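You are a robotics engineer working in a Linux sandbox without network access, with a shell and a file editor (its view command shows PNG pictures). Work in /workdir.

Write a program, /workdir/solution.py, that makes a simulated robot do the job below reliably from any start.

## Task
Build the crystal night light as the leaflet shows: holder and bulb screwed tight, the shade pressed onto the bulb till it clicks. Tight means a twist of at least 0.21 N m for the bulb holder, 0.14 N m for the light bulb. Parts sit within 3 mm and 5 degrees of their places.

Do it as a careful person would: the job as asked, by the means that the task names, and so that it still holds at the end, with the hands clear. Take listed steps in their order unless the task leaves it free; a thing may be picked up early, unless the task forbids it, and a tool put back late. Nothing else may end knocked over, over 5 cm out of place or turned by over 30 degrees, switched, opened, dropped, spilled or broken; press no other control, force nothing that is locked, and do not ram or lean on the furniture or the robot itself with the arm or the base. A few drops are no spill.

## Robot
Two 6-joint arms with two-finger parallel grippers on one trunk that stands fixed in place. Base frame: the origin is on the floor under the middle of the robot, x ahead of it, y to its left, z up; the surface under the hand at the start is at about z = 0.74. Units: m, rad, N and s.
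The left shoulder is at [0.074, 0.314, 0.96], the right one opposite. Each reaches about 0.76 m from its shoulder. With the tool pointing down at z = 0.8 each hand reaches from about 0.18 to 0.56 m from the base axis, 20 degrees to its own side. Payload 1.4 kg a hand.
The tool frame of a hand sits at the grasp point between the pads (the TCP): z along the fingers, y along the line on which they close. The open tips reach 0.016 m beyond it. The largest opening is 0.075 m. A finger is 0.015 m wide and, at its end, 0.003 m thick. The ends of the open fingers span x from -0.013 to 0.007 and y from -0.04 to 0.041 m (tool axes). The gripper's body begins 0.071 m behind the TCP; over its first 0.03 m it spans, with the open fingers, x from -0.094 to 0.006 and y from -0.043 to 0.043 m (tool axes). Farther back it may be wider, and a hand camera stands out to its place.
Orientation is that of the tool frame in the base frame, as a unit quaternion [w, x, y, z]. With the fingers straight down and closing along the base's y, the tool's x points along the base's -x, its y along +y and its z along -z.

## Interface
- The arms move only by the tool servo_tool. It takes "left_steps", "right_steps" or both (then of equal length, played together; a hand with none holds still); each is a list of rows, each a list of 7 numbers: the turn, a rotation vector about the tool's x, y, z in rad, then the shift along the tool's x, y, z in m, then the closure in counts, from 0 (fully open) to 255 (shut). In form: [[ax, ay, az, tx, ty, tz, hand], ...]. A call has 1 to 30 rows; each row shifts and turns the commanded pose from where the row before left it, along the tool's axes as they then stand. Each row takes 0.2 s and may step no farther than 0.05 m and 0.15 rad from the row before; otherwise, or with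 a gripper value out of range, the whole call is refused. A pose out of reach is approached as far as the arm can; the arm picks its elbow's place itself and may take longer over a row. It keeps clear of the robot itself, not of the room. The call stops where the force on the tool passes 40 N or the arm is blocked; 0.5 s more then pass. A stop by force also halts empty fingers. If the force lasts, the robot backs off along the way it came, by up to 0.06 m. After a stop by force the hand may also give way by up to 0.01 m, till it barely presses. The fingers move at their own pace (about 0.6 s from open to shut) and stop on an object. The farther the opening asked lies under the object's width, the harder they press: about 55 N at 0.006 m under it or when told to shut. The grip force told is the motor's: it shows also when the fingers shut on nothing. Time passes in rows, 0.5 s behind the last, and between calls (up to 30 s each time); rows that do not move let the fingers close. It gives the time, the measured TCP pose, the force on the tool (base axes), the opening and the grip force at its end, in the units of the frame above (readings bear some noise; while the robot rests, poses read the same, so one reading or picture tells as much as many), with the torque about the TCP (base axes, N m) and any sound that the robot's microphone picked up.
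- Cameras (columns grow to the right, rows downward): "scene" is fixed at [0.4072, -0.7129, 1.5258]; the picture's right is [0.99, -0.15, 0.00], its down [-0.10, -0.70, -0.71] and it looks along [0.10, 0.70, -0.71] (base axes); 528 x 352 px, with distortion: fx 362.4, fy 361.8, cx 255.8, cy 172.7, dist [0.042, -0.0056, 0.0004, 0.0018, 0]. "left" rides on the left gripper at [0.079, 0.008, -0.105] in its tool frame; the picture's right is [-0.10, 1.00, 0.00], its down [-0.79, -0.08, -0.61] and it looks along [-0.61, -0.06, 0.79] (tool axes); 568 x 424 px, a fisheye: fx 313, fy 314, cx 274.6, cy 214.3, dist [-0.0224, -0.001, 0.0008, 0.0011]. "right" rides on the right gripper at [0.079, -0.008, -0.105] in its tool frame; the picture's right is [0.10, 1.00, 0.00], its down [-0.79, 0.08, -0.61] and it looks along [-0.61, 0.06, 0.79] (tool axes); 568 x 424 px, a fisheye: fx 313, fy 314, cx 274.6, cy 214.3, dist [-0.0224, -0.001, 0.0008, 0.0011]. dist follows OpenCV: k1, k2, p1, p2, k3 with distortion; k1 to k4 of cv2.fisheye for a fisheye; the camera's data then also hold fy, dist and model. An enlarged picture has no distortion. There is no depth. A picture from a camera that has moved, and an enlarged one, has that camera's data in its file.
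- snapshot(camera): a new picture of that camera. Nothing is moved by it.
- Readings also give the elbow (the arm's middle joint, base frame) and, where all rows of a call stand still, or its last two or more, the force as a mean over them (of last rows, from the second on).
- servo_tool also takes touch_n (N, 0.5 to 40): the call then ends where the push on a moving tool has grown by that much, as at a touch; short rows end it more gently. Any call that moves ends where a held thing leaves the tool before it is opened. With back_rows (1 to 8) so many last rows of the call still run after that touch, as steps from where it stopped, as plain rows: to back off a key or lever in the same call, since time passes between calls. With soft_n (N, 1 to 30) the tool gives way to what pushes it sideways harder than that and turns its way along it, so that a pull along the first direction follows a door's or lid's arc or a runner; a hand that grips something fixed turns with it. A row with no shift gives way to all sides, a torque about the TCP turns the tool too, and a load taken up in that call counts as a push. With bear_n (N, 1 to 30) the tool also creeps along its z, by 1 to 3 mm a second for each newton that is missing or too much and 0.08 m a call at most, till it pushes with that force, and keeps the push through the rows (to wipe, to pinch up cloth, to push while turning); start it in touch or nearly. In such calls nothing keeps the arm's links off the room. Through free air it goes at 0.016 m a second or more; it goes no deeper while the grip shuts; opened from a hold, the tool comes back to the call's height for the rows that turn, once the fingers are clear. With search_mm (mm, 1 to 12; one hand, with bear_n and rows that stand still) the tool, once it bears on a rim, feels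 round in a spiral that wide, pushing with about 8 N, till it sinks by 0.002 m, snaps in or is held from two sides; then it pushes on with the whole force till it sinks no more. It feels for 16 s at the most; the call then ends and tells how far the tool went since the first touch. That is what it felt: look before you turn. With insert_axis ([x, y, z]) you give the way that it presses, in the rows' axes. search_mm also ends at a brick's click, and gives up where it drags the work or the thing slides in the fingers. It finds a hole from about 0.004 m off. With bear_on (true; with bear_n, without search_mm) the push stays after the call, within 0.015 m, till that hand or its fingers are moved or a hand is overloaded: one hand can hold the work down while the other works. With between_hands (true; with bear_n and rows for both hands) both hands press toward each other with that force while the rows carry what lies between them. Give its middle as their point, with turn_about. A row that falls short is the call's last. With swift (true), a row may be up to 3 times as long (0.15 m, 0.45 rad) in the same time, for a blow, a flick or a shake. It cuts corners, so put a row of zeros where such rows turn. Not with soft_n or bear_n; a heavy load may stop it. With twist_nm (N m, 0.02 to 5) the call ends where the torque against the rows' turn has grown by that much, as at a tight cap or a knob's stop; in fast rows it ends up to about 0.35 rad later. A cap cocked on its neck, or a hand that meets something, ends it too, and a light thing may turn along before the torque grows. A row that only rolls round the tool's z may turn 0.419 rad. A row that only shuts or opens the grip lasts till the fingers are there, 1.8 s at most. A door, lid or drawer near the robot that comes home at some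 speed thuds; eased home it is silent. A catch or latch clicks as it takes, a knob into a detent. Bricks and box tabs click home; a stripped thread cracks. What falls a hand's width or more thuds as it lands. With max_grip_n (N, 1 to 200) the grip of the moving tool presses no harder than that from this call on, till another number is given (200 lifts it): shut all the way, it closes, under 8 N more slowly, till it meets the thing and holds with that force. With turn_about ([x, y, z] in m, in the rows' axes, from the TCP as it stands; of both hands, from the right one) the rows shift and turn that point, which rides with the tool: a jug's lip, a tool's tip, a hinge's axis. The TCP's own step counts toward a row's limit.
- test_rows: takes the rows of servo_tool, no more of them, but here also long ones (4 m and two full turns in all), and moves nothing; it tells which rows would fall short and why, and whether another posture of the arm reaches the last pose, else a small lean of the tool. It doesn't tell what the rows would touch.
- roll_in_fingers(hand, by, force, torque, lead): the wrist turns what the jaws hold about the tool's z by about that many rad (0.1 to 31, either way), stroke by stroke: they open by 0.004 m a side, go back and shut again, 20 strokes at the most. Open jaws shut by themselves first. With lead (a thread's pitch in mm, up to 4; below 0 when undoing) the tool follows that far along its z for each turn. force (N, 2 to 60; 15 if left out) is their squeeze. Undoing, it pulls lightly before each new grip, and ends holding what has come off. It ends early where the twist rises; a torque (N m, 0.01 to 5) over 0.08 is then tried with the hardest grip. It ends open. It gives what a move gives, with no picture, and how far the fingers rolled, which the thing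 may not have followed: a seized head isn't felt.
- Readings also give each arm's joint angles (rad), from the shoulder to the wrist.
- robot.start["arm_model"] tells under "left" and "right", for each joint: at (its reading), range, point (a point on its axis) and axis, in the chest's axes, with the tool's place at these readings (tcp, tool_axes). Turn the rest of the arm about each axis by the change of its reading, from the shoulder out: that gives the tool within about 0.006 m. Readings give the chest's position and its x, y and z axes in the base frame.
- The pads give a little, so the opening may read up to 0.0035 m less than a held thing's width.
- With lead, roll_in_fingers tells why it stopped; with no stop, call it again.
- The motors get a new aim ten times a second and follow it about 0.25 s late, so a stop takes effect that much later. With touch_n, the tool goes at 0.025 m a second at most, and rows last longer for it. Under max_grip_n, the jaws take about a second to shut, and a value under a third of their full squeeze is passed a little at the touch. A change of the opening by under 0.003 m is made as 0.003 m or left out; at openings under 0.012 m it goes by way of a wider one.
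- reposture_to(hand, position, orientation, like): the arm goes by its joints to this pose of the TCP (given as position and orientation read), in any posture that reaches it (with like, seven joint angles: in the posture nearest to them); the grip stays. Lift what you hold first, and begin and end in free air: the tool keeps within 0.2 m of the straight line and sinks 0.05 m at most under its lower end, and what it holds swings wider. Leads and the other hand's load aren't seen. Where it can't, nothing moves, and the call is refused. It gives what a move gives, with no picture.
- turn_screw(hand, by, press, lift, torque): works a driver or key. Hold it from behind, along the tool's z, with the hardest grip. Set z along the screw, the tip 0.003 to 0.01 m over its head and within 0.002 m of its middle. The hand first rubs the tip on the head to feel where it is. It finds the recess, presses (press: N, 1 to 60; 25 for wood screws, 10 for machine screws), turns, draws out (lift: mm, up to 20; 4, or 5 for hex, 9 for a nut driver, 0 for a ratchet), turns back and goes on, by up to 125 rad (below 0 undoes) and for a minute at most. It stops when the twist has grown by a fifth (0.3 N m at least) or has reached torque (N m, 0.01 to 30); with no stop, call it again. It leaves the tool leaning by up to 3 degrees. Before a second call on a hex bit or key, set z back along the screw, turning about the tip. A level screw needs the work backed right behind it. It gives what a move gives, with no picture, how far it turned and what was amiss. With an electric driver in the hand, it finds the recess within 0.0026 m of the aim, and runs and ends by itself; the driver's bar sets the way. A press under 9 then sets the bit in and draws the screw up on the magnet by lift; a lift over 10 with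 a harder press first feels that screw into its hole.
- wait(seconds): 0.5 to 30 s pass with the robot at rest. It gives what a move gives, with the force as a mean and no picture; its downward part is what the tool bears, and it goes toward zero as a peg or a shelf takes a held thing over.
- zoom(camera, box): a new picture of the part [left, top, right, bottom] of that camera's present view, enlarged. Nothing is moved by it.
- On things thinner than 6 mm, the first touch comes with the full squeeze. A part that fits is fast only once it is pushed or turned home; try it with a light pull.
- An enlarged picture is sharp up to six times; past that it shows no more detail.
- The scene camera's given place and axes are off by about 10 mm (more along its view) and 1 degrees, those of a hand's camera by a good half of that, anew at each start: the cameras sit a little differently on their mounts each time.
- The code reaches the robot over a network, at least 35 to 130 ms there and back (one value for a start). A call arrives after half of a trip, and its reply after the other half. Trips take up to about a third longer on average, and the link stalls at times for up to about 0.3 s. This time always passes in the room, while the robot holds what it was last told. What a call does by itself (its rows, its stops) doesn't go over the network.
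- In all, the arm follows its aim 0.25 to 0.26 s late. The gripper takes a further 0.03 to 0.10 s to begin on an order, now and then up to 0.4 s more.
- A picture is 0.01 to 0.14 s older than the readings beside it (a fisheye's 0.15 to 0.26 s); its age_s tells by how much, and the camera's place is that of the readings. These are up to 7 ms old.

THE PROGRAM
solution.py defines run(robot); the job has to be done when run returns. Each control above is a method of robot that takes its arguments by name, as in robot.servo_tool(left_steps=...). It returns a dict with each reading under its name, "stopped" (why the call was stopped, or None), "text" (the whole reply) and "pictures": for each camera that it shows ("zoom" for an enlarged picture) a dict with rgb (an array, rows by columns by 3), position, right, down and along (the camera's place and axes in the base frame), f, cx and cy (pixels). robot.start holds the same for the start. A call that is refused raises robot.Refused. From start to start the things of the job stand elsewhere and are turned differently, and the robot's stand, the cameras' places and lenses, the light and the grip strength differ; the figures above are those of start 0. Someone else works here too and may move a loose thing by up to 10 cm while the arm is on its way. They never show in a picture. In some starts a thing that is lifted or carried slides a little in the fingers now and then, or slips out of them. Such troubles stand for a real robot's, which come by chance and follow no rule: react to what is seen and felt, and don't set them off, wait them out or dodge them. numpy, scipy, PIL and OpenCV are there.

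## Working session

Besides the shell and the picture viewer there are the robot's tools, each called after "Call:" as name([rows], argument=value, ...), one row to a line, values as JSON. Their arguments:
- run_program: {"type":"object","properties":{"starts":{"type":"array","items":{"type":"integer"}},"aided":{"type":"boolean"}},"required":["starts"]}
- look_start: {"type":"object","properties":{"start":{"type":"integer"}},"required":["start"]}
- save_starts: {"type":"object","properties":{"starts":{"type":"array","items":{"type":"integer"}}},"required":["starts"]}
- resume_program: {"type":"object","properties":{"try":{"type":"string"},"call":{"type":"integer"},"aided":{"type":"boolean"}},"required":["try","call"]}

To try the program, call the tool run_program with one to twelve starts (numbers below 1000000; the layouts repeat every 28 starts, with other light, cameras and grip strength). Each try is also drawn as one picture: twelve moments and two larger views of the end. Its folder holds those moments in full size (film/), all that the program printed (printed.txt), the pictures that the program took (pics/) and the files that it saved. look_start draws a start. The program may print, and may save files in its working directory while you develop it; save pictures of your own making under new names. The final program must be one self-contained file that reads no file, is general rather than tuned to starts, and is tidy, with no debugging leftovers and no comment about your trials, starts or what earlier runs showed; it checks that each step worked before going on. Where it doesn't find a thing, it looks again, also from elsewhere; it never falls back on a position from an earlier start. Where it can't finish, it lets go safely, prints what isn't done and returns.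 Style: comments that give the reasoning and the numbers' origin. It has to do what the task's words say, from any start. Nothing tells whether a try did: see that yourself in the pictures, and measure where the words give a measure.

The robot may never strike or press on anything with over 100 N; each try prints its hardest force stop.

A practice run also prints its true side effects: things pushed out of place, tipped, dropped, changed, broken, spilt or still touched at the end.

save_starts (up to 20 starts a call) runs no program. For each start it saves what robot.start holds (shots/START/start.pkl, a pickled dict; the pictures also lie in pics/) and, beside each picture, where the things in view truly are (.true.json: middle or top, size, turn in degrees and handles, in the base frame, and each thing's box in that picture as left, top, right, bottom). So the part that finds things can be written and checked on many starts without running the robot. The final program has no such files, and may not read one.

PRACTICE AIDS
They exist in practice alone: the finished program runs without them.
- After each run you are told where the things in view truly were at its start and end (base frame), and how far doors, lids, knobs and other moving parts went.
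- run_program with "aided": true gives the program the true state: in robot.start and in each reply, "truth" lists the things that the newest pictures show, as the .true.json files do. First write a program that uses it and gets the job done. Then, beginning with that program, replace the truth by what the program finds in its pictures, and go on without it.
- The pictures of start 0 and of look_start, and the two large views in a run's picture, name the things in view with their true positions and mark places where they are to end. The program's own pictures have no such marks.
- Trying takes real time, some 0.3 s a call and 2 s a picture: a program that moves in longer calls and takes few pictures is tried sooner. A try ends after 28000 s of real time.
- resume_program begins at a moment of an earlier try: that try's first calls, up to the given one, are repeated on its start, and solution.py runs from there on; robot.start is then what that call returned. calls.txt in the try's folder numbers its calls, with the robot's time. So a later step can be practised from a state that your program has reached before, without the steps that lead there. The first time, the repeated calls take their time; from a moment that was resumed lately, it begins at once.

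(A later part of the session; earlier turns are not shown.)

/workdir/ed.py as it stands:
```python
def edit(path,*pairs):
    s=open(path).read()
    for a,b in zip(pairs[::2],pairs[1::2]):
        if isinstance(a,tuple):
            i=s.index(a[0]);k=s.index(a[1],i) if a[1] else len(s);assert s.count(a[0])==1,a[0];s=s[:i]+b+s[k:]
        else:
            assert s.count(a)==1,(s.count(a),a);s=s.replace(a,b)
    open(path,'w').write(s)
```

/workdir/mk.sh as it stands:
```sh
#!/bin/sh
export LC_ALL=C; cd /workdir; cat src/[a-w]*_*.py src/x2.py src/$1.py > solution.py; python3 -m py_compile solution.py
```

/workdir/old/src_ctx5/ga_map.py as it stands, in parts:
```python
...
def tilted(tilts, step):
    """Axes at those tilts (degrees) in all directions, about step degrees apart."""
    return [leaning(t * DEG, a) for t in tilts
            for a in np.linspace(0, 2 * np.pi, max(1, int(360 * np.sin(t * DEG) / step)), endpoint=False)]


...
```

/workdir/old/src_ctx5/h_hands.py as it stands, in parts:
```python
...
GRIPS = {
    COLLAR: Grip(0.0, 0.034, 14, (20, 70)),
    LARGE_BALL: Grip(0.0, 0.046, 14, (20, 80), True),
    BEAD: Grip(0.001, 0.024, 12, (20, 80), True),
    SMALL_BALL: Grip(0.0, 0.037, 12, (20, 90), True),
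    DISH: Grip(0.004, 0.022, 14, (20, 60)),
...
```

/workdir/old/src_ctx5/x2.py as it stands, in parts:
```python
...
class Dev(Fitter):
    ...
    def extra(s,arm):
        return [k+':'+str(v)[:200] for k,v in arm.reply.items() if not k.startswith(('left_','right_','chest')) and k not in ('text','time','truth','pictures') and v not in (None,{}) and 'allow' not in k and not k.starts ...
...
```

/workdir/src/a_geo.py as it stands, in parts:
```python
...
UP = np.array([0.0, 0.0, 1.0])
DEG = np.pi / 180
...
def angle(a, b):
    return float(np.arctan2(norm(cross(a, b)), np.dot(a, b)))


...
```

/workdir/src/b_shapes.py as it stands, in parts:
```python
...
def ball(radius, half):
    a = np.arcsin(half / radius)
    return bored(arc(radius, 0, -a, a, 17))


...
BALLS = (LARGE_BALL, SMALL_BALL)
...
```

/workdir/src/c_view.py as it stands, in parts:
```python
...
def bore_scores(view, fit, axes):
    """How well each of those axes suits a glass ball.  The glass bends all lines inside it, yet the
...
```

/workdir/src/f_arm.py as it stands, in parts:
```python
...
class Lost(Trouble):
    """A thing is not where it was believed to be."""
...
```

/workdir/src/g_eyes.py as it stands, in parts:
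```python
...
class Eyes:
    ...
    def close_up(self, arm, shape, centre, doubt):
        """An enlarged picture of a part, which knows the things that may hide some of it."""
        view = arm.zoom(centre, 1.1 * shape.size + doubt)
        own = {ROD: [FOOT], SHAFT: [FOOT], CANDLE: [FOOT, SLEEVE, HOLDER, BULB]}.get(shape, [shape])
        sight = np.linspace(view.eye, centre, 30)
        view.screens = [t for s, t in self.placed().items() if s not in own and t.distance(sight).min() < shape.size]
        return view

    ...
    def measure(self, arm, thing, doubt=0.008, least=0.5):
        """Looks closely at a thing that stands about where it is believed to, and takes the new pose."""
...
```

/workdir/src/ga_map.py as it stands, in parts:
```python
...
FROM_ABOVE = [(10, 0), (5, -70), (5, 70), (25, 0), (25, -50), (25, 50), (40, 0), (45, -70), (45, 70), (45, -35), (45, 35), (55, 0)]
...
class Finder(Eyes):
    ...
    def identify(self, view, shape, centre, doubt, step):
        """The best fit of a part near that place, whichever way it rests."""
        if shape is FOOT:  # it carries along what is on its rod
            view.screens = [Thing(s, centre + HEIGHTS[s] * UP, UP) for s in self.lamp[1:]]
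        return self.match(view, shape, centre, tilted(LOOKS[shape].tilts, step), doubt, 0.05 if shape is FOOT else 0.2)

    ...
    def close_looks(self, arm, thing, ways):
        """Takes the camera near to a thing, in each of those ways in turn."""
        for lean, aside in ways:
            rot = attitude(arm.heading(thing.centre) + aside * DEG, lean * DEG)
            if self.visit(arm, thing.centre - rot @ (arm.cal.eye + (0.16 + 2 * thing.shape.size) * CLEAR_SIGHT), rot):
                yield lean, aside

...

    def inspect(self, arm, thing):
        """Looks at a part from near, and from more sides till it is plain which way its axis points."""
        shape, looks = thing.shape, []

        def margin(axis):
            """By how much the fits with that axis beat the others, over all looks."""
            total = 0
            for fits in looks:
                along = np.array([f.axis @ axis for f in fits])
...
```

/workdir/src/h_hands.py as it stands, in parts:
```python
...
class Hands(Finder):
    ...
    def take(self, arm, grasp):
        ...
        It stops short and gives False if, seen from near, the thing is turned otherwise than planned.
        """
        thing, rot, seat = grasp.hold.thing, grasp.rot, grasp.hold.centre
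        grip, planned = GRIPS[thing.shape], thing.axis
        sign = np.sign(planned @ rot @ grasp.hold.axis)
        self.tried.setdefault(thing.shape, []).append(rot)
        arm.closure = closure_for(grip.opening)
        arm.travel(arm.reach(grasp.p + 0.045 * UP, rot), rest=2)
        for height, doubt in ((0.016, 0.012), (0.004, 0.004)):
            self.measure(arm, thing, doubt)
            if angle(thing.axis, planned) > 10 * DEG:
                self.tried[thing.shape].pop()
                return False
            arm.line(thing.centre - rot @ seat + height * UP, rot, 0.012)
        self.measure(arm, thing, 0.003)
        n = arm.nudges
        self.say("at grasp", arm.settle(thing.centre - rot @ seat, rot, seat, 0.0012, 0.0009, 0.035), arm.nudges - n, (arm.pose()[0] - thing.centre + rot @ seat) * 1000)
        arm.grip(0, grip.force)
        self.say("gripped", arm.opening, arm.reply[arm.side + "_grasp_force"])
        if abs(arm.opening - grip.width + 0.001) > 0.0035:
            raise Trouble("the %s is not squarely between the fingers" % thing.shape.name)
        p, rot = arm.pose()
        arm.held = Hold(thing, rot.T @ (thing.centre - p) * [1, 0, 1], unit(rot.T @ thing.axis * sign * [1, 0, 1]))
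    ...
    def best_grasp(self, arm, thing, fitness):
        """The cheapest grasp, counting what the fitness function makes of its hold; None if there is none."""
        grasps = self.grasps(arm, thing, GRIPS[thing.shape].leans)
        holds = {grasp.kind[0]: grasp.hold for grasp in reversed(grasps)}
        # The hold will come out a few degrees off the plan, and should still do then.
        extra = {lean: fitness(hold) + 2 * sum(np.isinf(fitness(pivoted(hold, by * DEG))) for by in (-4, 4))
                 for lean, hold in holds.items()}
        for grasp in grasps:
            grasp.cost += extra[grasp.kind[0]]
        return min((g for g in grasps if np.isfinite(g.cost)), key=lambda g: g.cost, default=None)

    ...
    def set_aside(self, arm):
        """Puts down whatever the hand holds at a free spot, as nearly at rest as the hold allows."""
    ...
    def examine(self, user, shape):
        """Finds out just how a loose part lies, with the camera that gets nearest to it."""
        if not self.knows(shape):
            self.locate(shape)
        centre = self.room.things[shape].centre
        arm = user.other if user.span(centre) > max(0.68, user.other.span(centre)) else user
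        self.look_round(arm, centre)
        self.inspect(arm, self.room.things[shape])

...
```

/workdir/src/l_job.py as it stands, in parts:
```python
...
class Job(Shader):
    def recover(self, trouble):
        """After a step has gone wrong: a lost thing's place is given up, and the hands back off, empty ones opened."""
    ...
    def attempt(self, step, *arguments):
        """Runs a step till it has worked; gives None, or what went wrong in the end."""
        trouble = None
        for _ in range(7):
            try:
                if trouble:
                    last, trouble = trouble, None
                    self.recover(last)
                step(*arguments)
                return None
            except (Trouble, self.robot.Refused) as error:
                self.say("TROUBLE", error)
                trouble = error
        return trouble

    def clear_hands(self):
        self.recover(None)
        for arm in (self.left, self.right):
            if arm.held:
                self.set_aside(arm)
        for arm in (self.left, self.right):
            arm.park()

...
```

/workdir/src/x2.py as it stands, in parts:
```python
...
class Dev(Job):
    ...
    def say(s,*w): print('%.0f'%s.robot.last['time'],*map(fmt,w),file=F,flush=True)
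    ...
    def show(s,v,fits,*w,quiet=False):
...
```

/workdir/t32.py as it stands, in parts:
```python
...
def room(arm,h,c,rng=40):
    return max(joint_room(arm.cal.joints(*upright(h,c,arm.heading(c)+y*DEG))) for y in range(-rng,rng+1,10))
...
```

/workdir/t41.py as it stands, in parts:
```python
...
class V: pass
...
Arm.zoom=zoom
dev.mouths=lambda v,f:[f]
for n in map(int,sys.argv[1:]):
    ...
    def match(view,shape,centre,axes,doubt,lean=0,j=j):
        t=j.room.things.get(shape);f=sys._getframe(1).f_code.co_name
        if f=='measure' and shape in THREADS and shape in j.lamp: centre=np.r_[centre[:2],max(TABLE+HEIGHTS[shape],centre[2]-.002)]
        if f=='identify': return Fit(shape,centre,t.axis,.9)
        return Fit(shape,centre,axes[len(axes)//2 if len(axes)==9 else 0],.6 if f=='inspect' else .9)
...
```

```bash
cd /workdir && cat > /tmp/p.py <<'E'
import sys;sys.path.insert(0,'/workdir')
from ed import edit
edit('/workdir/src/ga_map.py',('    def inspect(self, arm, thing):',None),'''    def sightings(self, arm, thing):
        """Looks at a part from near, from up to seven sides; gives each picture with the part's fit in it."""
        seen = 0
        for _ in self.close_looks(arm, thing, FROM_ABOVE):
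            view = self.close_up(arm, thing.shape, thing.centre, 0.016)
            fit = self.identify(view, thing.shape, thing.centre, 0.016, 15)
            self.show(view, [fit], "inspect", (fit.centre - thing.centre) * 1000, angle(fit.axis, UP) / DEG, angle(fit.axis, thing.axis) / DEG)
            if fit.score > 0.5:
                thing.centre, seen = fit.centre, seen + 1
                yield view, fit
            if not seen:
                raise Lost(thing.shape)
            if seen == 7:
                return

    def inspect_ball(self, arm, ball):
        """Looks at a ball till one direction for its bore beats all that are 20 degrees or more from it."""
        axes, total = np.array(tilted(np.arange(0, 91, 2), 2)), 0
        for view, fit in self.sightings(arm, ball):
            total = total + bore_scores(view, fit, axes)
            ball.axis = axes[total.argmax()]
            self.say("  margin", total.max() - total[np.abs(axes @ ball.axis) < np.cos(20 * DEG)].max(), angle(ball.axis, UP) / DEG)
            if total.max() - total[np.abs(axes @ ball.axis) < np.cos(20 * DEG)].max() > 0.15:
                break
        if angle(ball.axis, UP) < 9 * DEG:  # so near to upright it would sink onto its flat
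            ball.axis = UP

    def inspect(self, arm, thing):
        """Looks at a part till it is plain which way its axis points, and which end is which."""
        shape, looks = thing.shape, []

        def margin(axis):
            """By how much the fits with that axis beat the others, over all looks."""
            total = 0
            for fits in looks:
                along = np.array([f.axis @ axis for f in fits])
                same = (np.abs(along) if GRIPS[shape].either_end else along) > np.cos(20 * DEG)
                scores = np.array([f.score for f in fits])
                total += max(scores[same], default=scores.min()) - max(scores[~same], default=0.45)
            return total

        for view, fit in self.sightings(arm, thing):
            looks.append([fit, self.match(view, shape, fit.centre, [-fit.axis], 0.004)])
            thing.axis = max(chain(*looks), key=lambda f: margin(f.axis) + 0.01 * f.score).axis
            self.say("  margin", margin(thing.axis), [round(f.score, 2) for f in looks[-1]], angle(thing.axis, UP) / DEG)
            if margin(thing.axis) > 0.08:
                break
        if GRIPS[shape].either_end and thing.axis[2] < 0:
            thing.axis = -thing.axis
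        if angle(thing.axis, UP) < 4 * DEG:  # as near as it can be told, it stands flat
            thing.axis = UP


''')
edit('/workdir/src/h_hands.py','        self.inspect(arm, self.room.things[shape])','        (self.inspect_ball if shape in BALLS else self.inspect)(arm, self.room.things[shape])',
'''        for height, doubt in ((0.016, 0.012), (0.004, 0.004)):
            self.measure(arm, thing, doubt)
''','''        for height, doubt, least in ((0.016, 0.012, 0.5), (0.004, 0.004, 0.4)):
            self.measure(arm, thing, doubt, least)
''','self.measure(arm, thing, 0.003)','self.measure(arm, thing, 0.003, 0.4)',
'''        for grasp in grasps:
            grasp.cost += extra[grasp.kind[0]]
''','''        for grasp in grasps:  # a ball's bore is known well enough only once the ball stands on its flat
            grasp.cost += extra[grasp.kind[0]] + 5 * (thing.shape in BALLS and thing.axis[2] < 0.99)
''')
edit('/workdir/src/l_job.py','''        for _ in range(7):
            try:
                if trouble:
                    last, trouble = trouble, None
                    self.recover(last)
''','''        for n in range(7):
            try:
                if trouble:
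                    last, trouble = trouble, None
                    self.recover(last)
                    if n % 2 == 0 and not isinstance(last, Lost):  # it may be the hold that is at fault
                        self.empty_hands()
''','''    def clear_hands(self):
        self.recover(None)
        for arm in (self.left, self.right):
            if arm.held:
                self.set_aside(arm)
''','''    def empty_hands(self):
        for arm in (self.left, self.right):
            if arm.held:
                self.set_aside(arm)

    def clear_hands(self):
        self.recover(None)
        self.empty_hands()
''')
edit('/workdir/t41.py','dev.mouths=lambda v,f:[f]','dev.bore_scores=lambda v,f,axes:np.abs(axes@f.axis)**20')
E
python3 /tmp/p.py && timeout 550 python3 t41.py 0 1 17 2>&1 | tail -30 | cut -c1-200; ./mk.sh e0; cat src/e0.py
```

```text
--- 0
   end 10 t 539 calls 295 cpu 11
--- 1
   end 10 t 551 calls 296 cpu 10
--- 17
   end 10 t 543 calls 296 cpu 9
def experiment(j): j.build()
```

Call:
run_program(starts=[112,113,116,117,118,119,120,121,122,126,128,129], aided=true)

```text
start 112: the program ran to its end; ended at 1202 s after 780 calls; force stops 0; side effects: none; picture: runs/041_start112/film.png
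truly, at the start (base frame, m): night light foot middle [0.462, 0.002, 0.838], turned -28.0 degrees; bronze collar middle [0.309, 0.271, 0.746], turned 84.0 degrees; large crystal ball middle [0.505, 0.295, 0.769], turned 93.0 degrees; brass bead middle [0.348, 0.17, 0.75], turned -96.0 degrees; small crystal ball middle [0.567, 0.429, 0.758], turned 89.0 degrees; drip dish middle [0.594, 0.269, 0.759], turned 88.0 degrees; candle sleeve middle [0.459, 0.206, 0.767], turned 9.0 degrees; bulb holder middle [0.406, -0.356, 0.763], turned 60.0 degrees; light bulb middle [0.482, -0.183, 0.756], turned -77.0 degrees; small lampshade middle [0.529, -0.346, 0.795], turned -84.0 degrees; crystal ball board middle [0.495, 0.248, 0.749], turned -96.0 degrees; lampshade board middle [0.458, -0.344, 0.751], turned -97.0 degrees; folded blue t-shirt middle [0.465, -0.76, 0.771], turned -89.0 degrees; folded blue t-shirt middle [0.475, -0.755, 0.75], turned -91.0 degrees
truly, at the end (base frame, m): night light foot middle [0.381, -0.047, 0.838], turned -46.0 degrees; bronze collar middle [0.382, -0.047, 0.77], turned -50.0 degrees; large crystal ball middle [0.382, -0.047, 0.797], turned 29.0 degrees; brass bead middle [0.381, -0.047, 0.824], turned -139.0 degrees; small crystal ball middle [0.381, -0.046, 0.846], turned 30.0 degrees; drip dish middle [0.381, -0.047, 0.874], turned 21.0 degrees; candle sleeve middle [0.381, -0.047, 0.904], turned -49.0 degrees; bulb holder middle [0.381, -0.047, 0.942], turned 58.0 degrees; light bulb middle [0.381, -0.047, 0.98], turned 99.0 degrees; small lampshade middle [0.529, -0.346, 0.795], turned -84.0 degrees; lampshade board middle [0.458, -0.344, 0.751], turned -97.0 degrees; crystal ball board middle [0.495, 0.247, 0.749], turned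 -96.0 degrees; folded blue t-shirt middle [0.465, -0.76, 0.771], turned -89.0 degrees; folded blue t-shirt middle [0.475, -0.755, 0.75], turned -91.0 degrees
Stopped, because the right arm was stopped: stopped in row 10 (right hand): the held thing left the tool; the commanded pose is now the measured one. Not done: screw the light bulb tight; press the shade on.

start 113: the program ran to its end; ended at 1390 s after 924 calls; force stops 0; side effects: none; picture: runs/041_start113/film.png
truly, at the start (base frame, m): night light foot middle [0.539, -0.05, 0.838], turned 137.0 degrees; bronze collar middle [0.324, 0.243, 0.754], turned -90.0 degrees; large crystal ball middle [0.372, -0.006, 0.763], turned 33.0 degrees; brass bead middle [0.4, 0.336, 0.754], turned -117.0 degrees; small crystal ball middle [0.468, 0.14, 0.764], turned -120.0 degrees; drip dish middle [0.484, 0.335, 0.759], turned 4.0 degrees; candle sleeve middle [0.614, 0.254, 0.751], turned -99.0 degrees; bulb holder middle [0.324, -0.19, 0.763], turned 150.0 degrees; light bulb middle [0.309, -0.43, 0.756], turned 36.0 degrees; small lampshade middle [0.446, -0.338, 0.795], turned -51.0 degrees; crystal ball board middle [0.451, 0.225, 0.749], turned -98.0 degrees; lampshade board middle [0.423, -0.305, 0.751], turned -103.0 degrees
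truly, at the end (base frame, m): night light foot middle [0.392, -0.12, 0.838], turned 123.0 degrees; candle sleeve middle [0.392, -0.12, 0.904], turned -72.0 degrees; bulb holder middle [0.392, -0.12, 0.942], turned 112.0 degrees; light bulb middle [0.392, -0.12, 0.98], turned 87.0 degrees; small lampshade middle [0.446, -0.338, 0.795], turned -51.0 degrees; lampshade board middle [0.423, -0.305, 0.751], turned -103.0 degrees; crystal ball board middle [0.452, 0.225, 0.749], turned -98.0 degrees; folded blue t-shirt middle [0.465, -0.76, 0.771], turned -89.0 degrees; folded blue t-shirt middle [0.475, -0.755, 0.75], turned -91.0 degrees
Stopped, because the night light foot is not where it was. Not done: screw the light bulb tight; press the shade on.

start 116: the program ran to its end; ended at 1243 s after 799 calls; force stops 0; side effects: none; picture: runs/041_start116/film.png
truly, at the start (base frame, m): night light foot middle [0.47, 0.04, 0.838], turned 76.0 degrees; bronze collar middle [0.477, 0.427, 0.753], turned -126.0 degrees; large crystal ball middle [0.364, 0.453, 0.769], turned 14.0 degrees; brass bead middle [0.27, 0.211, 0.746], turned 66.0 degrees; small crystal ball middle [0.302, 0.296, 0.764], turned -133.0 degrees; drip dish middle [0.291, 0.37, 0.759], turned -92.0 degrees; candle sleeve middle [0.316, 0.222, 0.751], turned -3.0 degrees; bulb holder middle [0.216, -0.317, 0.755], turned 134.0 degrees; light bulb middle [0.218, -0.153, 0.761], turned 92.0 degrees; small lampshade middle [0.399, -0.266, 0.795], turned 106.0 degrees; crystal ball board middle [0.341, 0.368, 0.749], turned -92.0 degrees; lampshade board middle [0.367, -0.184, 0.751], turned -78.0 degrees; folded blue t-shirt middle [0.365, -0.66, 0.771], turned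 -89.0 degrees; folded blue t-shirt middle [0.375, -0.655, 0.75], turned -91.0 degrees; night light leaflet middle [0.697, 0.148, 0.873], turned -77.0 degrees
truly, at the end (base frame, m): night light foot middle [0.333, 0.015, 0.838], turned 61.0 degrees; bronze collar middle [0.334, 0.015, 0.77], turned 151.0 degrees; large crystal ball middle [0.333, 0.015, 0.797], turned -98.0 degrees; brass bead middle [0.333, 0.015, 0.824], turned -42.0 degrees; small crystal ball middle [0.333, 0.015, 0.846], turned 108.0 degrees; drip dish middle [0.334, 0.015, 0.874], turned 133.0 degrees; candle sleeve middle [0.333, 0.015, 0.904], turned -71.0 degrees; bulb holder middle [0.333, 0.015, 0.942], turned 138.0 degrees; light bulb middle [0.333, 0.015, 0.98], turned 80.0 degrees; small lampshade middle [0.333, 0.015, 1.006], turned 113.0 degrees; crystal ball board middle [0.343, 0.369, 0.749], turned -92.0 degrees; folded blue t-shirt middle [0.365, -0.66, 0.771], turned -89.0 degrees; folded blue t-shirt middle [0.375, -0.655, 0.75], turned -91.0 degrees; lampshade board middle [0.367, -0.184, 0.751], turned -78.0 degrees

start 117: the program ran to its end; ended at 1382 s after 893 calls; force stops 0; side effects: none; picture: runs/041_start117/film.png
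truly, at the start (base frame, m): night light foot middle [0.426, 0.095, 0.838], turned 46.0 degrees; bronze collar middle [0.524, 0.394, 0.754], turned -17.0 degrees; large crystal ball middle [0.447, 0.344, 0.769], turned -70.0 degrees; brass bead middle [0.293, 0.43, 0.754], turned -107.0 degrees; small crystal ball middle [0.479, 0.259, 0.764], turned 177.0 degrees; drip dish middle [0.259, 0.224, 0.755], turned 35.0 degrees; candle sleeve middle [0.384, 0.426, 0.767], turned 55.0 degrees; bulb holder middle [0.319, -0.328, 0.763], turned 21.0 degrees; light bulb middle [0.273, -0.223, 0.764], turned -134.0 degrees; small lampshade middle [0.414, -0.114, 0.795], turned -111.0 degrees; crystal ball board middle [0.4, 0.344, 0.749], turned -88.0 degrees; lampshade board middle [0.375, -0.213, 0.751], turned -83.0 degrees
truly, at the end (base frame, m): night light foot middle [0.296, -0.037, 0.838], turned 23.0 degrees; bronze collar middle [0.295, -0.038, 0.77], turned -143.0 degrees; large crystal ball middle [0.295, -0.037, 0.797], turned -34.0 degrees; brass bead middle [0.295, -0.037, 0.824], turned -154.0 degrees; small crystal ball middle [0.295, -0.037, 0.846], turned 116.0 degrees; drip dish middle [0.296, -0.038, 0.874], turned 68.0 degrees; candle sleeve middle [0.296, -0.038, 0.904], turned -48.0 degrees; bulb holder middle [0.296, -0.037, 0.942], turned 134.0 degrees; light bulb middle [0.296, -0.037, 0.98], turned 84.0 degrees; small lampshade middle [0.296, -0.037, 1.006], turned -44.0 degrees; crystal ball board middle [0.4, 0.343, 0.749], turned -88.0 degrees; folded blue t-shirt middle [0.415, -0.66, 0.771], turned -89.0 degrees; folded blue t-shirt middle [0.425, -0.655, 0.75], turned -91.0 degrees; lampshade board middle [0.375, -0.213, 0.751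], turned -83.0 degrees

start 118: the program ran to its end; ended at 1083 s after 725 calls; force stops 0; side effects: none; picture: runs/041_start118/film.png
truly, at the start (base frame, m): night light foot middle [0.414, 0.052, 0.838], turned -141.0 degrees; bronze collar middle [0.234, 0.376, 0.753], turned -5.0 degrees; large crystal ball middle [0.387, 0.303, 0.769], turned -88.0 degrees; brass bead middle [0.244, 0.471, 0.75], turned 40.0 degrees; small crystal ball middle [0.481, 0.273, 0.764], turned 20.0 degrees; drip dish middle [0.316, 0.343, 0.759], turned -93.0 degrees; candle sleeve middle [0.362, 0.228, 0.767], turned 143.0 degrees; bulb holder middle [0.285, -0.35, 0.755], turned 178.0 degrees; light bulb middle [0.21, -0.229, 0.763], turned 159.0 degrees; small lampshade middle [0.39, -0.279, 0.795], turned -168.0 degrees; crystal ball board middle [0.366, 0.341, 0.749], turned -93.0 degrees; lampshade board middle [0.322, -0.19, 0.751], turned -77.0 degrees; folded blue t-shirt middle [0.365, -0.66, 0.771], turned -89.0 degrees; folded blue t-shirt middle [0.375, -0.655, 0.75], turned -91.0 degrees; night light leaflet middle [0.689, 0.156, 0.873], turned -74.0 degrees
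truly, at the end (base frame, m): night light foot middle [0.332, 0.003, 0.838], turned -145.0 degrees; bronze collar middle [0.332, 0.004, 0.77], turned -126.0 degrees; large crystal ball middle [0.332, 0.003, 0.797], turned -158.0 degrees; brass bead middle [0.332, 0.003, 0.824], turned -135.0 degrees; small crystal ball middle [0.332, 0.003, 0.846], turned -45.0 degrees; drip dish middle [0.331, 0.003, 0.874], turned -102.0 degrees; candle sleeve middle [0.332, 0.003, 0.904], turned 101.0 degrees; bulb holder middle [0.332, 0.003, 0.942], turned 134.0 degrees; light bulb middle [0.332, 0.003, 0.98], turned 89.0 degrees; small lampshade middle [0.332, 0.003, 1.006], turned -89.0 degrees; crystal ball board middle [0.367, 0.341, 0.749], turned -93.0 degrees; folded blue t-shirt middle [0.365, -0.66, 0.771], turned -89.0 degrees; folded blue t-shirt middle [0.375, -0.655, 0.75], turned -91.0 degrees; lampshade board middle [0.322, -0.19, 0.751], turned -77.0 degrees

start 119: the program ran to its end; ended at 1256 s after 770 calls; force stops 0; side effects: none; picture: runs/041_start119/film.png
truly, at the start (base frame, m): night light foot middle [0.401, 0.144, 0.838], turned -39.0 degrees; bronze collar middle [0.522, 0.265, 0.751], turned -33.0 degrees; large crystal ball middle [0.532, 0.389, 0.769], turned 18.0 degrees; brass bead middle [0.39, 0.456, 0.754], turned -83.0 degrees; small crystal ball middle [0.466, 0.42, 0.764], turned 116.0 degrees; drip dish middle [0.265, 0.291, 0.757], turned 137.0 degrees; candle sleeve middle [0.256, 0.504, 0.759], turned 39.0 degrees; bulb holder middle [0.399, -0.094, 0.763], turned -1.0 degrees; light bulb middle [0.304, -0.207, 0.764], turned 63.0 degrees; small lampshade middle [0.504, -0.234, 0.795],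 turned 36.0 degrees; crystal ball board middle [0.403, 0.394, 0.749], turned -89.0 degrees; lampshade board middle [0.383, -0.183, 0.751], turned -89.0 degrees
truly, at the end (base frame, m): night light foot middle [0.315, 0.01, 0.838], turned -50.0 degrees; bronze collar middle [0.315, 0.01, 0.77], turned -39.0 degrees; large crystal ball middle [0.315, 0.009, 0.797], turned -67.0 degrees; candle sleeve middle [0.314, 0.01, 0.904], turned -24.0 degrees; bulb holder middle [0.315, 0.01, 0.942], turned 156.0 degrees; small lampshade middle [0.315, 0.01, 1.006], turned 125.0 degrees; crystal ball board middle [0.403, 0.394, 0.749], turned -89.0 degrees; folded blue t-shirt middle [0.415, -0.61, 0.771], turned -89.0 degrees; folded blue t-shirt middle [0.425, -0.606, 0.75], turned -91.0 degrees; lampshade board middle [0.383, -0.183, 0.751], turned -89.0 degrees

start 120: the program ran to its end; ended at 417 s after 315 calls; force stops 0; side effects: none; picture: runs/041_start120/film.png
truly, at the start (base frame, m): night light foot middle [0.53, 0.094, 0.838], turned -116.0 degrees; bronze collar middle [0.535, 0.335, 0.754], turned -47.0 degrees; large crystal ball middle [0.451, 0.425, 0.769], turned -22.0 degrees; brass bead middle [0.399, 0.214, 0.754], turned 62.0 degrees; small crystal ball middle [0.368, 0.277, 0.764], turned -73.0 degrees; drip dish middle [0.275, 0.381, 0.757], turned -95.0 degrees; candle sleeve middle [0.541, 0.259, 0.767], turned 160.0 degrees; bulb holder middle [0.282, -0.124, 0.763], turned -94.0 degrees; light bulb middle [0.416, -0.092, 0.764], turned 97.0 degrees; small lampshade middle [0.416, -0.19, 0.795], turned -22.0 degrees; crystal ball board middle [0.416, 0.314, 0.749], turned -87.0 degrees; lampshade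 board middle [0.39, -0.127, 0.751], turned -95.0 degrees
truly, at the end (base frame, m): night light foot middle [0.312, 0.07, 0.838], turned -118.0 degrees; bronze collar middle [0.312, 0.07, 0.77], turned -117.0 degrees; large crystal ball middle [0.312, 0.071, 0.797], turned -131.0 degrees; small crystal ball middle [0.312, 0.071, 0.846], turned -116.0 degrees; drip dish middle [0.493, 0.139, 0.751], turned -55.0 degrees; candle sleeve middle [0.54, 0.259, 0.767], turned 160.0 degrees; bulb holder middle [0.282, -0.124, 0.763], turned -94.0 degrees; light bulb middle [0.416, -0.092, 0.764], turned 97.0 degrees; small lampshade middle [0.416, -0.19, 0.795], turned -22.0 degrees; crystal ball board middle [0.416, 0.314, 0.749], turned -87.0 degrees; folded blue t-shirt middle [0.415, -0.66, 0.771], turned -89.0 degrees; folded blue t-shirt middle [0.425, -0.655, 0.75], turned -91.0 degrees; lampshade board middle [0.39, -0.127, 0.751], turned -95.0 degrees
Stopped, because the night light foot is not where it was. Not done: put the drip dish on the rod; put the candle sleeve on the rod; screw the bulb holder tight; screw the light bulb tight; press the shade on.

start 121: the program ran to its end; ended at 1308 s after 823 calls; force stops 0; side effects: none; picture: runs/041_start121/film.png
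truly, at the start (base frame, m): night light foot middle [0.33, -0.121, 0.838], turned -75.0 degrees; bronze collar middle [0.461, 0.168, 0.754], turned 0.0 degrees; large crystal ball middle [0.458, 0.239, 0.769], turned -45.0 degrees; brass bead middle [0.409, 0.056, 0.746], turned 2.0 degrees; small crystal ball middle [0.27, 0.201, 0.764], turned -24.0 degrees; drip dish middle [0.485, 0.061, 0.753], turned -40.0 degrees; candle sleeve middle [0.432, 0.347, 0.751], turned -178.0 degrees; bulb holder middle [0.235, -0.482, 0.763], turned 166.0 degrees; light bulb middle [0.451, -0.458, 0.764], turned 154.0 degrees; small lampshade middle [0.489, -0.246, 0.791], turned -83.0 degrees; crystal ball board middle [0.344, 0.201, 0.749], turned -90.0 degrees; lampshade board middle [0.35, -0.37, 0.751], turned -90.0 degrees; night light leaflet middle [0.703, -0.006, 0.873], turned -87.0 degrees
truly, at the end (base frame, m): night light foot middle [0.324, -0.108, 0.838], turned -83.0 degrees; bronze collar middle [0.323, -0.108, 0.77], turned -78.0 degrees; large crystal ball middle [0.323, -0.108, 0.797], turned -97.0 degrees; brass bead middle [0.324, -0.108, 0.824], turned -15.0 degrees; small crystal ball middle [0.324, -0.108, 0.846], turned 15.0 degrees; drip dish middle [0.323, -0.109, 0.874], turned -49.0 degrees; candle sleeve middle [0.323, -0.108, 0.904], turned 114.0 degrees; bulb holder middle [0.324, -0.108, 0.942], turned 120.0 degrees; light bulb middle [0.324, -0.108, 0.98], turned 87.0 degrees; small lampshade middle [0.489, -0.246, 0.791], turned -83.0 degrees; lampshade board middle [0.35, -0.37, 0.751], turned -90.0 degrees; crystal ball board middle [0.341, 0.203, 0.749], turned -90.0 degrees; folded blue t-shirt middle [0.365, -0.81, 0.771],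 turned -89.0 degrees; folded blue t-shirt middle [0.375, -0.806, 0.75], turned -91.0 degrees
Stopped, because the right arm was stopped: stopped in row 14 (right hand): the held thing left the tool; the commanded pose is now the measured one. Not done: screw the light bulb tight; press the shade on.

start 122: the program ran to its end; ended at 958 s after 616 calls; force stops 0; side effects: none; picture: runs/041_start122/film.png
truly, at the start (base frame, m): night light foot middle [0.409, -0.141, 0.838], turned -23.0 degrees; bronze collar middle [0.555, 0.257, 0.754], turned 80.0 degrees; large crystal ball middle [0.335, 0.447, 0.761], turned 161.0 degrees; brass bead middle [0.452, 0.099, 0.754], turned 105.0 degrees; small crystal ball middle [0.536, 0.376, 0.756], turned -12.0 degrees; drip dish middle [0.313, 0.204, 0.752], turned -69.0 degrees; candle sleeve middle [0.433, 0.225, 0.767], turned 102.0 degrees; bulb holder middle [0.331, -0.446, 0.763], turned 122.0 degrees; light bulb middle [0.382, -0.365, 0.764], turned -34.0 degrees; small lampshade middle [0.497, -0.439, 0.795], turned -51.0 degrees; lampshade board middle [0.453, -0.371, 0.751], turned -99.0 degrees; crystal ball board middle [0.473, 0.193, 0.749], turned -86.0 degrees
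truly, at the end (base frame, m): night light foot middle [0.361, -0.098, 0.838], turned -18.0 degrees; large crystal ball middle [0.361, -0.099, 0.797], turned 79.0 degrees; candle sleeve middle [0.36, -0.099, 0.904], turned 51.0 degrees; bulb holder middle [0.361, -0.098, 0.942], turned -160.0 degrees; light bulb middle [0.361, -0.098, 0.98], turned 147.0 degrees; small lampshade middle [0.361, -0.098, 1.006], turned 43.0 degrees; lampshade board middle [0.453, -0.371, 0.751], turned -99.0 degrees; crystal ball board middle [0.472, 0.194, 0.749], turned -86.0 degrees

start 126: the program ran to its end; ended at 1107 s after 699 calls; force stops 1, the hardest at 41 N; side effects: none; picture: runs/041_start126/film.png
truly, at the start (base frame, m): night light foot middle [0.508, -0.002, 0.838], turned -106.0 degrees; bronze collar middle [0.281, 0.356, 0.751], turned -6.0 degrees; large crystal ball middle [0.468, 0.169, 0.769], turned -55.0 degrees; brass bead middle [0.388, 0.186, 0.754], turned -4.0 degrees; small crystal ball middle [0.538, 0.325, 0.764], turned 21.0 degrees; drip dish middle [0.441, 0.362, 0.759], turned -137.0 degrees; candle sleeve middle [0.318, 0.132, 0.767], turned 172.0 degrees; bulb holder middle [0.323, -0.374, 0.763], turned 48.0 degrees; light bulb middle [0.363, -0.205, 0.764], turned 160.0 degrees; small lampshade middle [0.515, -0.212, 0.795], turned -12.0 degrees; crystal ball board middle [0.428, 0.249, 0.749], turned -81.0 degrees; lampshade board middle [0.401, -0.266, 0.751], turned -85.0 degrees; folded blue t-shirt middle [0.415, -0.76, 0.771], turned -89.0 degrees; folded blue t-shirt middle [0.425, -0.755, 0.75], turned -91.0 degrees
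truly, at the end (base frame, m): night light foot middle [0.399, -0.06, 0.838], turned -108.0 degrees; bronze collar middle [0.399, -0.06, 0.77], turned -156.0 degrees; large crystal ball middle [0.399, -0.06, 0.797], turned -96.0 degrees; brass bead middle [0.398, -0.06, 0.824], turned -36.0 degrees; small crystal ball middle [0.399, -0.061, 0.846], turned -27.0 degrees; drip dish middle [0.399, -0.061, 0.874], turned 171.0 degrees; candle sleeve middle [0.399, -0.06, 0.904], turned 174.0 degrees; bulb holder middle [0.399, -0.06, 0.942], turned -163.0 degrees; light bulb middle [0.399, -0.06, 0.98], turned 105.0 degrees; small lampshade middle [0.515, -0.211, 0.795], turned -12.0 degrees; lampshade board middle [0.402, -0.266, 0.751], turned -85.0 degrees; crystal ball board middle [0.428, 0.249, 0.749], turned -81.0 degrees; folded blue t-shirt middle [0.415, -0.76, 0.771], turned -89.0 degrees; folded blue t-shirt middle [0.425, -0.755, 0.75], turned -91.0 degrees
Stopped, because the right arm was stopped: stopped in row 16 (right hand): the held thing left the tool; the commanded pose is now the measured one. Not done: screw the light bulb tight; press the shade on.

start 128: the program ran to its end; ended at 690 s after 557 calls; force stops 0; side effects: none; picture: runs/041_start128/film.png
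truly, at the start (base frame, m): night light foot middle [0.427, 0.008, 0.838], turned 61.0 degrees; bronze collar middle [0.321, 0.252, 0.754], turned -124.0 degrees; large crystal ball middle [0.482, 0.272, 0.769], turned 61.0 degrees; brass bead middle [0.495, 0.424, 0.751], turned 56.0 degrees; small crystal ball middle [0.426, 0.159, 0.756], turned 108.0 degrees; drip dish middle [0.215, 0.414, 0.752], turned 3.0 degrees; candle sleeve middle [0.327, 0.438, 0.751], turned -176.0 degrees; bulb holder middle [0.246, -0.28, 0.763], turned -6.0 degrees; light bulb middle [0.232, -0.078, 0.756], turned -68.0 degrees; small lampshade middle [0.438, -0.292, 0.795], turned 123.0 degrees; crystal ball board middle [0.379, 0.29, 0.749], turned -83.0 degrees; lampshade board middle [0.366, -0.28, 0.751], turned -101.0 degrees; night light leaflet middle [0.668, -0.082, 0.873], turned -84.0 degrees
truly, at the end (base frame, m): night light foot middle [0.374, -0.022, 0.838], turned 62.0 degrees; bronze collar middle [0.374, -0.022, 0.77], turned -166.0 degrees; large crystal ball middle [0.374, -0.022, 0.797], turned 15.0 degrees; brass bead middle [0.374, -0.022, 0.824], turned -33.0 degrees; drip dish middle [0.374, -0.022, 0.874], turned -19.0 degrees; candle sleeve middle [0.386, 0.438, 0.751], turned -67.0 degrees; bulb holder middle [0.246, -0.28, 0.763], turned -6.0 degrees; light bulb middle [0.232, -0.078, 0.756], turned -68.0 degrees; small lampshade middle [0.438, -0.292, 0.795], turned 123.0 degrees; crystal ball board middle [0.379, 0.288, 0.749], turned -83.0 degrees; lampshade board middle [0.366, -0.28, 0.751], turned -101.0 degrees; folded blue t-shirt middle [0.365, -0.71, 0.771], turned -89.0 degrees; folded blue t-shirt middle [0.375, -0.706, 0.75],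 turned -91.0 degrees
Stopped, because the candle sleeve has not gone onto the rod. Not done: put the candle sleeve on the rod; screw the bulb holder tight; screw the light bulb tight; press the shade on.

start 129: the program ran to its end; ended at 1173 s after 735 calls; force stops 0; side effects: none; picture: runs/041_start129/film.png
truly, at the start (base frame, m): night light foot middle [0.522, -0.067, 0.838], turned -17.0 degrees; bronze collar middle [0.416, 0.308, 0.754], turned 64.0 degrees; large crystal ball middle [0.338, 0.29, 0.769], turned -30.0 degrees; brass bead middle [0.312, 0.204, 0.751], turned -144.0 degrees; small crystal ball middle [0.674, 0.178, 0.758], turned -101.0 degrees; drip dish middle [0.4, 0.207, 0.759], turned -77.0 degrees; candle sleeve middle [0.346, 0.105, 0.767], turned -95.0 degrees; bulb holder middle [0.308, -0.265, 0.763], turned 8.0 degrees; light bulb middle [0.401, -0.465, 0.764], turned -112.0 degrees; small lampshade middle [0.543, -0.249, 0.792], turned 168.0 degrees; crystal ball board middle [0.449, 0.218, 0.749], turned -77.0 degrees; lampshade board middle [0.436, -0.373, 0.751], turned -84.0 degrees
truly, at the end (base frame, m): night light foot middle [0.39, -0.07, 0.838], turned -29.0 degrees; bronze collar middle [0.39, -0.069, 0.77], turned 4.0 degrees; large crystal ball middle [0.39, -0.069, 0.797], turned -99.0 degrees; brass bead middle [0.39, -0.07, 0.824], turned -167.0 degrees; small crystal ball middle [0.39, -0.069, 0.846], turned -114.0 degrees; drip dish middle [0.39, -0.07, 0.874], turned -128.0 degrees; candle sleeve middle [0.39, -0.07, 0.904], turned -125.0 degrees; bulb holder middle [0.39, -0.07, 0.942], turned 139.0 degrees; light bulb middle [0.39, -0.07, 0.98], turned 116.0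 degrees; small lampshade middle [0.543, -0.249, 0.792], turned 168.0 degrees; lampshade board middle [0.436, -0.373, 0.751], turned -84.0 degrees; crystal ball board middle [0.448, 0.218, 0.749], turned -77.0 degrees
Stopped, because the right arm was stopped: stopped in row 15 (right hand): the held thing left the tool; the commanded pose is now the measured one. Not done: screw the light bulb tight; press the shade on.
```

```bash
cd /workdir; sed -n '/STEP 8/,$p' runs/041_start112/log.txt | grep -v "margin\|at grasp" | cut -c1-165 | sed -n '20,125p'
```

```text
793 set_on 40.51 74.4 4.401
801 #175 t bulb 0.70/1.00 hold [-0.   0.   0.1] 0.8607 [ 6.2  0.  14.8] 39.71 -0.6448
801 #176 holder 0.75/1.00 measure [-0.7 -1.3 -2. ] 0.7914
802   step 0.5873
802 #177 t bulb 0.71/1.00 hold [ 0.1 -0.  -0.1] 0.9965 [ 6.3  0.  14.7] 40.69 -0.5164
802 #178 holder 0.81/0.99 measure [ 0.  -0.2  0.3] 1.063
805   step 0.4111
808   step 0.9908
810   on [1.2 1.9 1.8]
810    TRUTH t foot [384 -33 838] t1 y-31; t bulb [384 -31 989] t1 y167;
810 #179 t bulb 0.65/1.00 hold [ 0.1  0.1 -0.2] 0.6109 [ 6.4  0.1 14.5] 40.94 -1.077
813   turned [ 0.4 -0.2  1.1]
816    TRUTH t foot [383 -34 838] t0 y-31; t bulb [383 -34 988] t0 y97;
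816 #180 t bulb 0.69/0.91 on lamp [ 0.4 -0.7  6.6]
825 #181 p dish 0.80/0.72 measure [ 3.7 -2.2 -0.4] 0.9062
829 #182 p dish 0.81/0.71 measure [-0.5 -0.7  0.5] 0.9271
833 steady 0.9694 -35.03
834 steadied 0.067
834    TRUTH t foot [383 -34 838] t0 y-31; p dish [383 -34 874] t0 y34;
834 screw 25 130
838 #183 t bulb 0.74/0.96 measure [-2.8  2.3  1.3] 0.8077
840 #184 holder 0.81/0.89 measure [-0.5  0.9  0.4] 0.9901
840 #185 t bulb 0.69/0.91 measure [-0.3 -1.4 -0.9] 0.698
840   gap 8.966
849   stroke True {} 127.7 [ 0.6  0.8 -1. ] 0.0401 0.05 -0.04459 0.05 None
849    TRUTH t foot [384 -34 838] t0 y-32; t bulb [383 -34 987] t0 y-30;
859   stroke True {} 127.6 [ 0.6  0.3 -0.9] 0.0403 0.05 -0.04422 0.11 None
859    TRUTH t foot [383 -34 838] t0 y-32; t bulb [383 -34 986] t0 y-160;
869   stroke True {} 127.5 [ 1.5 -0.2 -1.8] 0.0408 0.05 -0.04612 0.07 None
869    TRUTH t foot [383 -34 838] t0 y-32; t bulb [383 -34 985] t0 y71;
879   stroke True {} 127.2 [ 1.5 -0.4 -2.3] 0.0393 0.02 -0.05021 0.02 None
879    TRUTH t foot [383 -34 838] t0 y-32; t bulb [383 -35 984] t0 y-58;
889   stroke True {} 128 [ 1.2 -0.1 -1.6] 0.041 0.07 -0.0386 0.06 None
889    TRUTH t foot [384 -35 838] t0 y-32; t bulb [383 -35 983] t0 y172;
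892 #186 holder 0.81/0.89 measure [-0.2  0.4 -0.3] 1.04
892 #187 t bulb 0.71/0.87 measure [-0.3 -1.2 -5. ] 0.8187
892   gap 4.253
901   stroke True {} 127.6 [-1.5  1.6 -1.8] 0.0399 0.08 -0.04606 0.03 None
901    TRUTH t foot [384 -35 838] t0 y-32; t bulb [383 -35 982] t0 y43;
911   stroke True {} 127.5 [ 0.7 -0.4 -2.1] 0.0405 0.06 -0.04679 0.05 None
911    TRUTH t foot [384 -35 838] t0 y-32; t bulb [383 -35 981] t0 y-86;
922   stroke True {} 127.7 [ 5.1 -2.1 -0.4] 0.0399 0.38 -0.04232 -0.23 None
922    TRUTH t foot [383 -35 838] t0 y-33; t bulb [383 -35 980] t0 y165;
  STOP stopped in row 18 (right hand): the held thing left the tool; the commanded pose is now the measured one
938 TROUBLE the right arm was stopped: stopped in row 18 (right hand): the held thing left the tool; the commanded pose is now the measured one
948 #188 p dish 0.77/0.72 measure [ 4.6 -3.2 -0.6] 0.985
953 #189 p dish 0.82/0.71 measure [-1.  -0.5  0. ] 1.058
958 steady 0.7456 -35
959 steadied 0.0668
959    TRUTH t foot [383 -36 838] t0 y-33; p dish [383 -36 874] t0 y32;
959 screw 25 130
963 #190 t bulb 0.80/0.88 measure [-1.   0.9 -1.7] 0.8238
965 #191 holder 0.86/0.86 measure [0.4 0.8 0.2] 1.081
965 #192 t bulb 0.73/0.83 measure [-1.2 -1.6 -1.3] 0.7591
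965   gap 1.042
974   stroke True {} 130.7 [12.6 -9.9  1.4] 0.0294 0.03 0.01054 -0.03 None
974    TRUTH t foot [381 -41 838] t1 y-44; t bulb [380 -40 980] t1 y116;
979 TROUBLE the night light foot is not where it was
984 LOCATE night light foot
993 #193 t foot 0.74/0.59 new [383.4 -43.3 739.3] 1.821 -0.6591 0.8157 0.48
993    TRUTH t foot [382 -41 838] t0 y-43;
999 #195 p dish 0.78/0.74 measure [ 5.2 -0.3  1.7] 0.6
1000 #196 p dish 0.79/0.71 measure [ 0.3 -0.3 -2. ] 0.9719
1005 steady 0.6659 -35.43
1006 steadied 0.0651
1006    TRUTH t foot [382 -41 838] t0 y-43; p dish [382 -42 874] t0 y22;
1006 screw 25 130
1011 #197 t bulb 0.79/0.87 measure [-1.2  0.6  1.5] 0.8708
1012 #198 holder 0.84/0.87 measure [-0.3  0.9 -0.2] 1.08
1012 #199 t bulb 0.77/0.84 measure [-0.9 -1.5 -1.6] 0.739
1012   gap 1.158
  STOP stopped in row 16 (right hand): the held thing left the tool; the commanded pose is now the measured one
1027 TROUBLE the right arm was stopped: stopped in row 16 (right hand): the held thing left the tool; the commanded pose is now the measured one
1038 #200 p dish 0.77/0.72 measure [ 2.5 -0.8  0.6] 0.9047
1043 #201 p dish 0.82/0.71 measure [-1.2 -0.6 -0.1] 1.051
1048 steady 0.8605 -35.01
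1050 steadied 0.0651
1050    TRUTH t foot [382 -42 838] t0 y-44; p dish [381 -43 874] t0 y22;
1050 screw 25 130
1054 #202 t bulb 0.77/0.89 measure [-1.7  3.1  2.3] 0.9467
1055 #203 holder 0.83/0.87 measure [-0.3  0.7  0.1] 1.08
1055 #204 t bulb 0.72/0.84 measure [-1.  -1.7 -2.2] 0.7737
1055   gap 1.16
1064   stroke True {} 126 [ 1.3 -0.4 -3.5] 0.0405 0.32 -0.07088 -0.18 None
1064    TRUTH t foot [382 -43 838] t0 y-45; t bulb [382 -43 980] t0 y112;
1067 #205 holder 0.84/0.86 measure [-0.1  0.6 -0.5] 1.057
1067 #206 t bulb 0.73/0.84 measure [-0.4 -1.3 -0.3] 0.801
1067   gap 1.346
  STOP stopped in row 18 (right hand): the held thing left the tool; the commanded pose is now the measured one
1082 TROUBLE the right arm was stopped: stopped in row 18 (right hand): the held thing left the tool; the commanded pose is now the measured one
1091 #207 p dish 0.78/0.72 measure [ 4.8 -3.1 -0.3] 0.9299
1094 #208 p dish 0.81/0.71 measure [-0.3 -0.3  0.6] 0.8635
1097 steady 0.9154 -35.11
1098 steadied 0.0653
1098    TRUTH t foot [382 -44 838] t0 y-45; p dish [381 -45 874] t0 y22;
1098 screw 25 130
1102 #209 t bulb 0.77/0.88 measure [-3.1  3.2  1.4] 0.7844
1104 #210 holder 0.83/0.87 measure [-0.3  0.4  0.5] 1.097
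1104 #211 t bulb 0.74/0.83 measure [-0.8 -1.4 -1.2] 0.7066
1104   gap 0.9826
  STOP stopped in row 16 (right hand): the held thing left the tool; the commanded pose is now the measured one
  STOP stopped in row 4 (right hand): the held thing left the tool; the commanded pose is now the measured one
1116 TROUBLE the right arm was stopped: stopped in row 16 (right hand): the held thing left the tool; the commanded pose is now the measured one
1126 #212 p dish 0.77/0.72 measure [ 4.2 -3.1 -0.3] 0.9909
1128 #213 p dish 0.80/0.71 measure [ 0.3  0.3 -0.3] 0.9932
1131 steady 0.9704 -35.16
```

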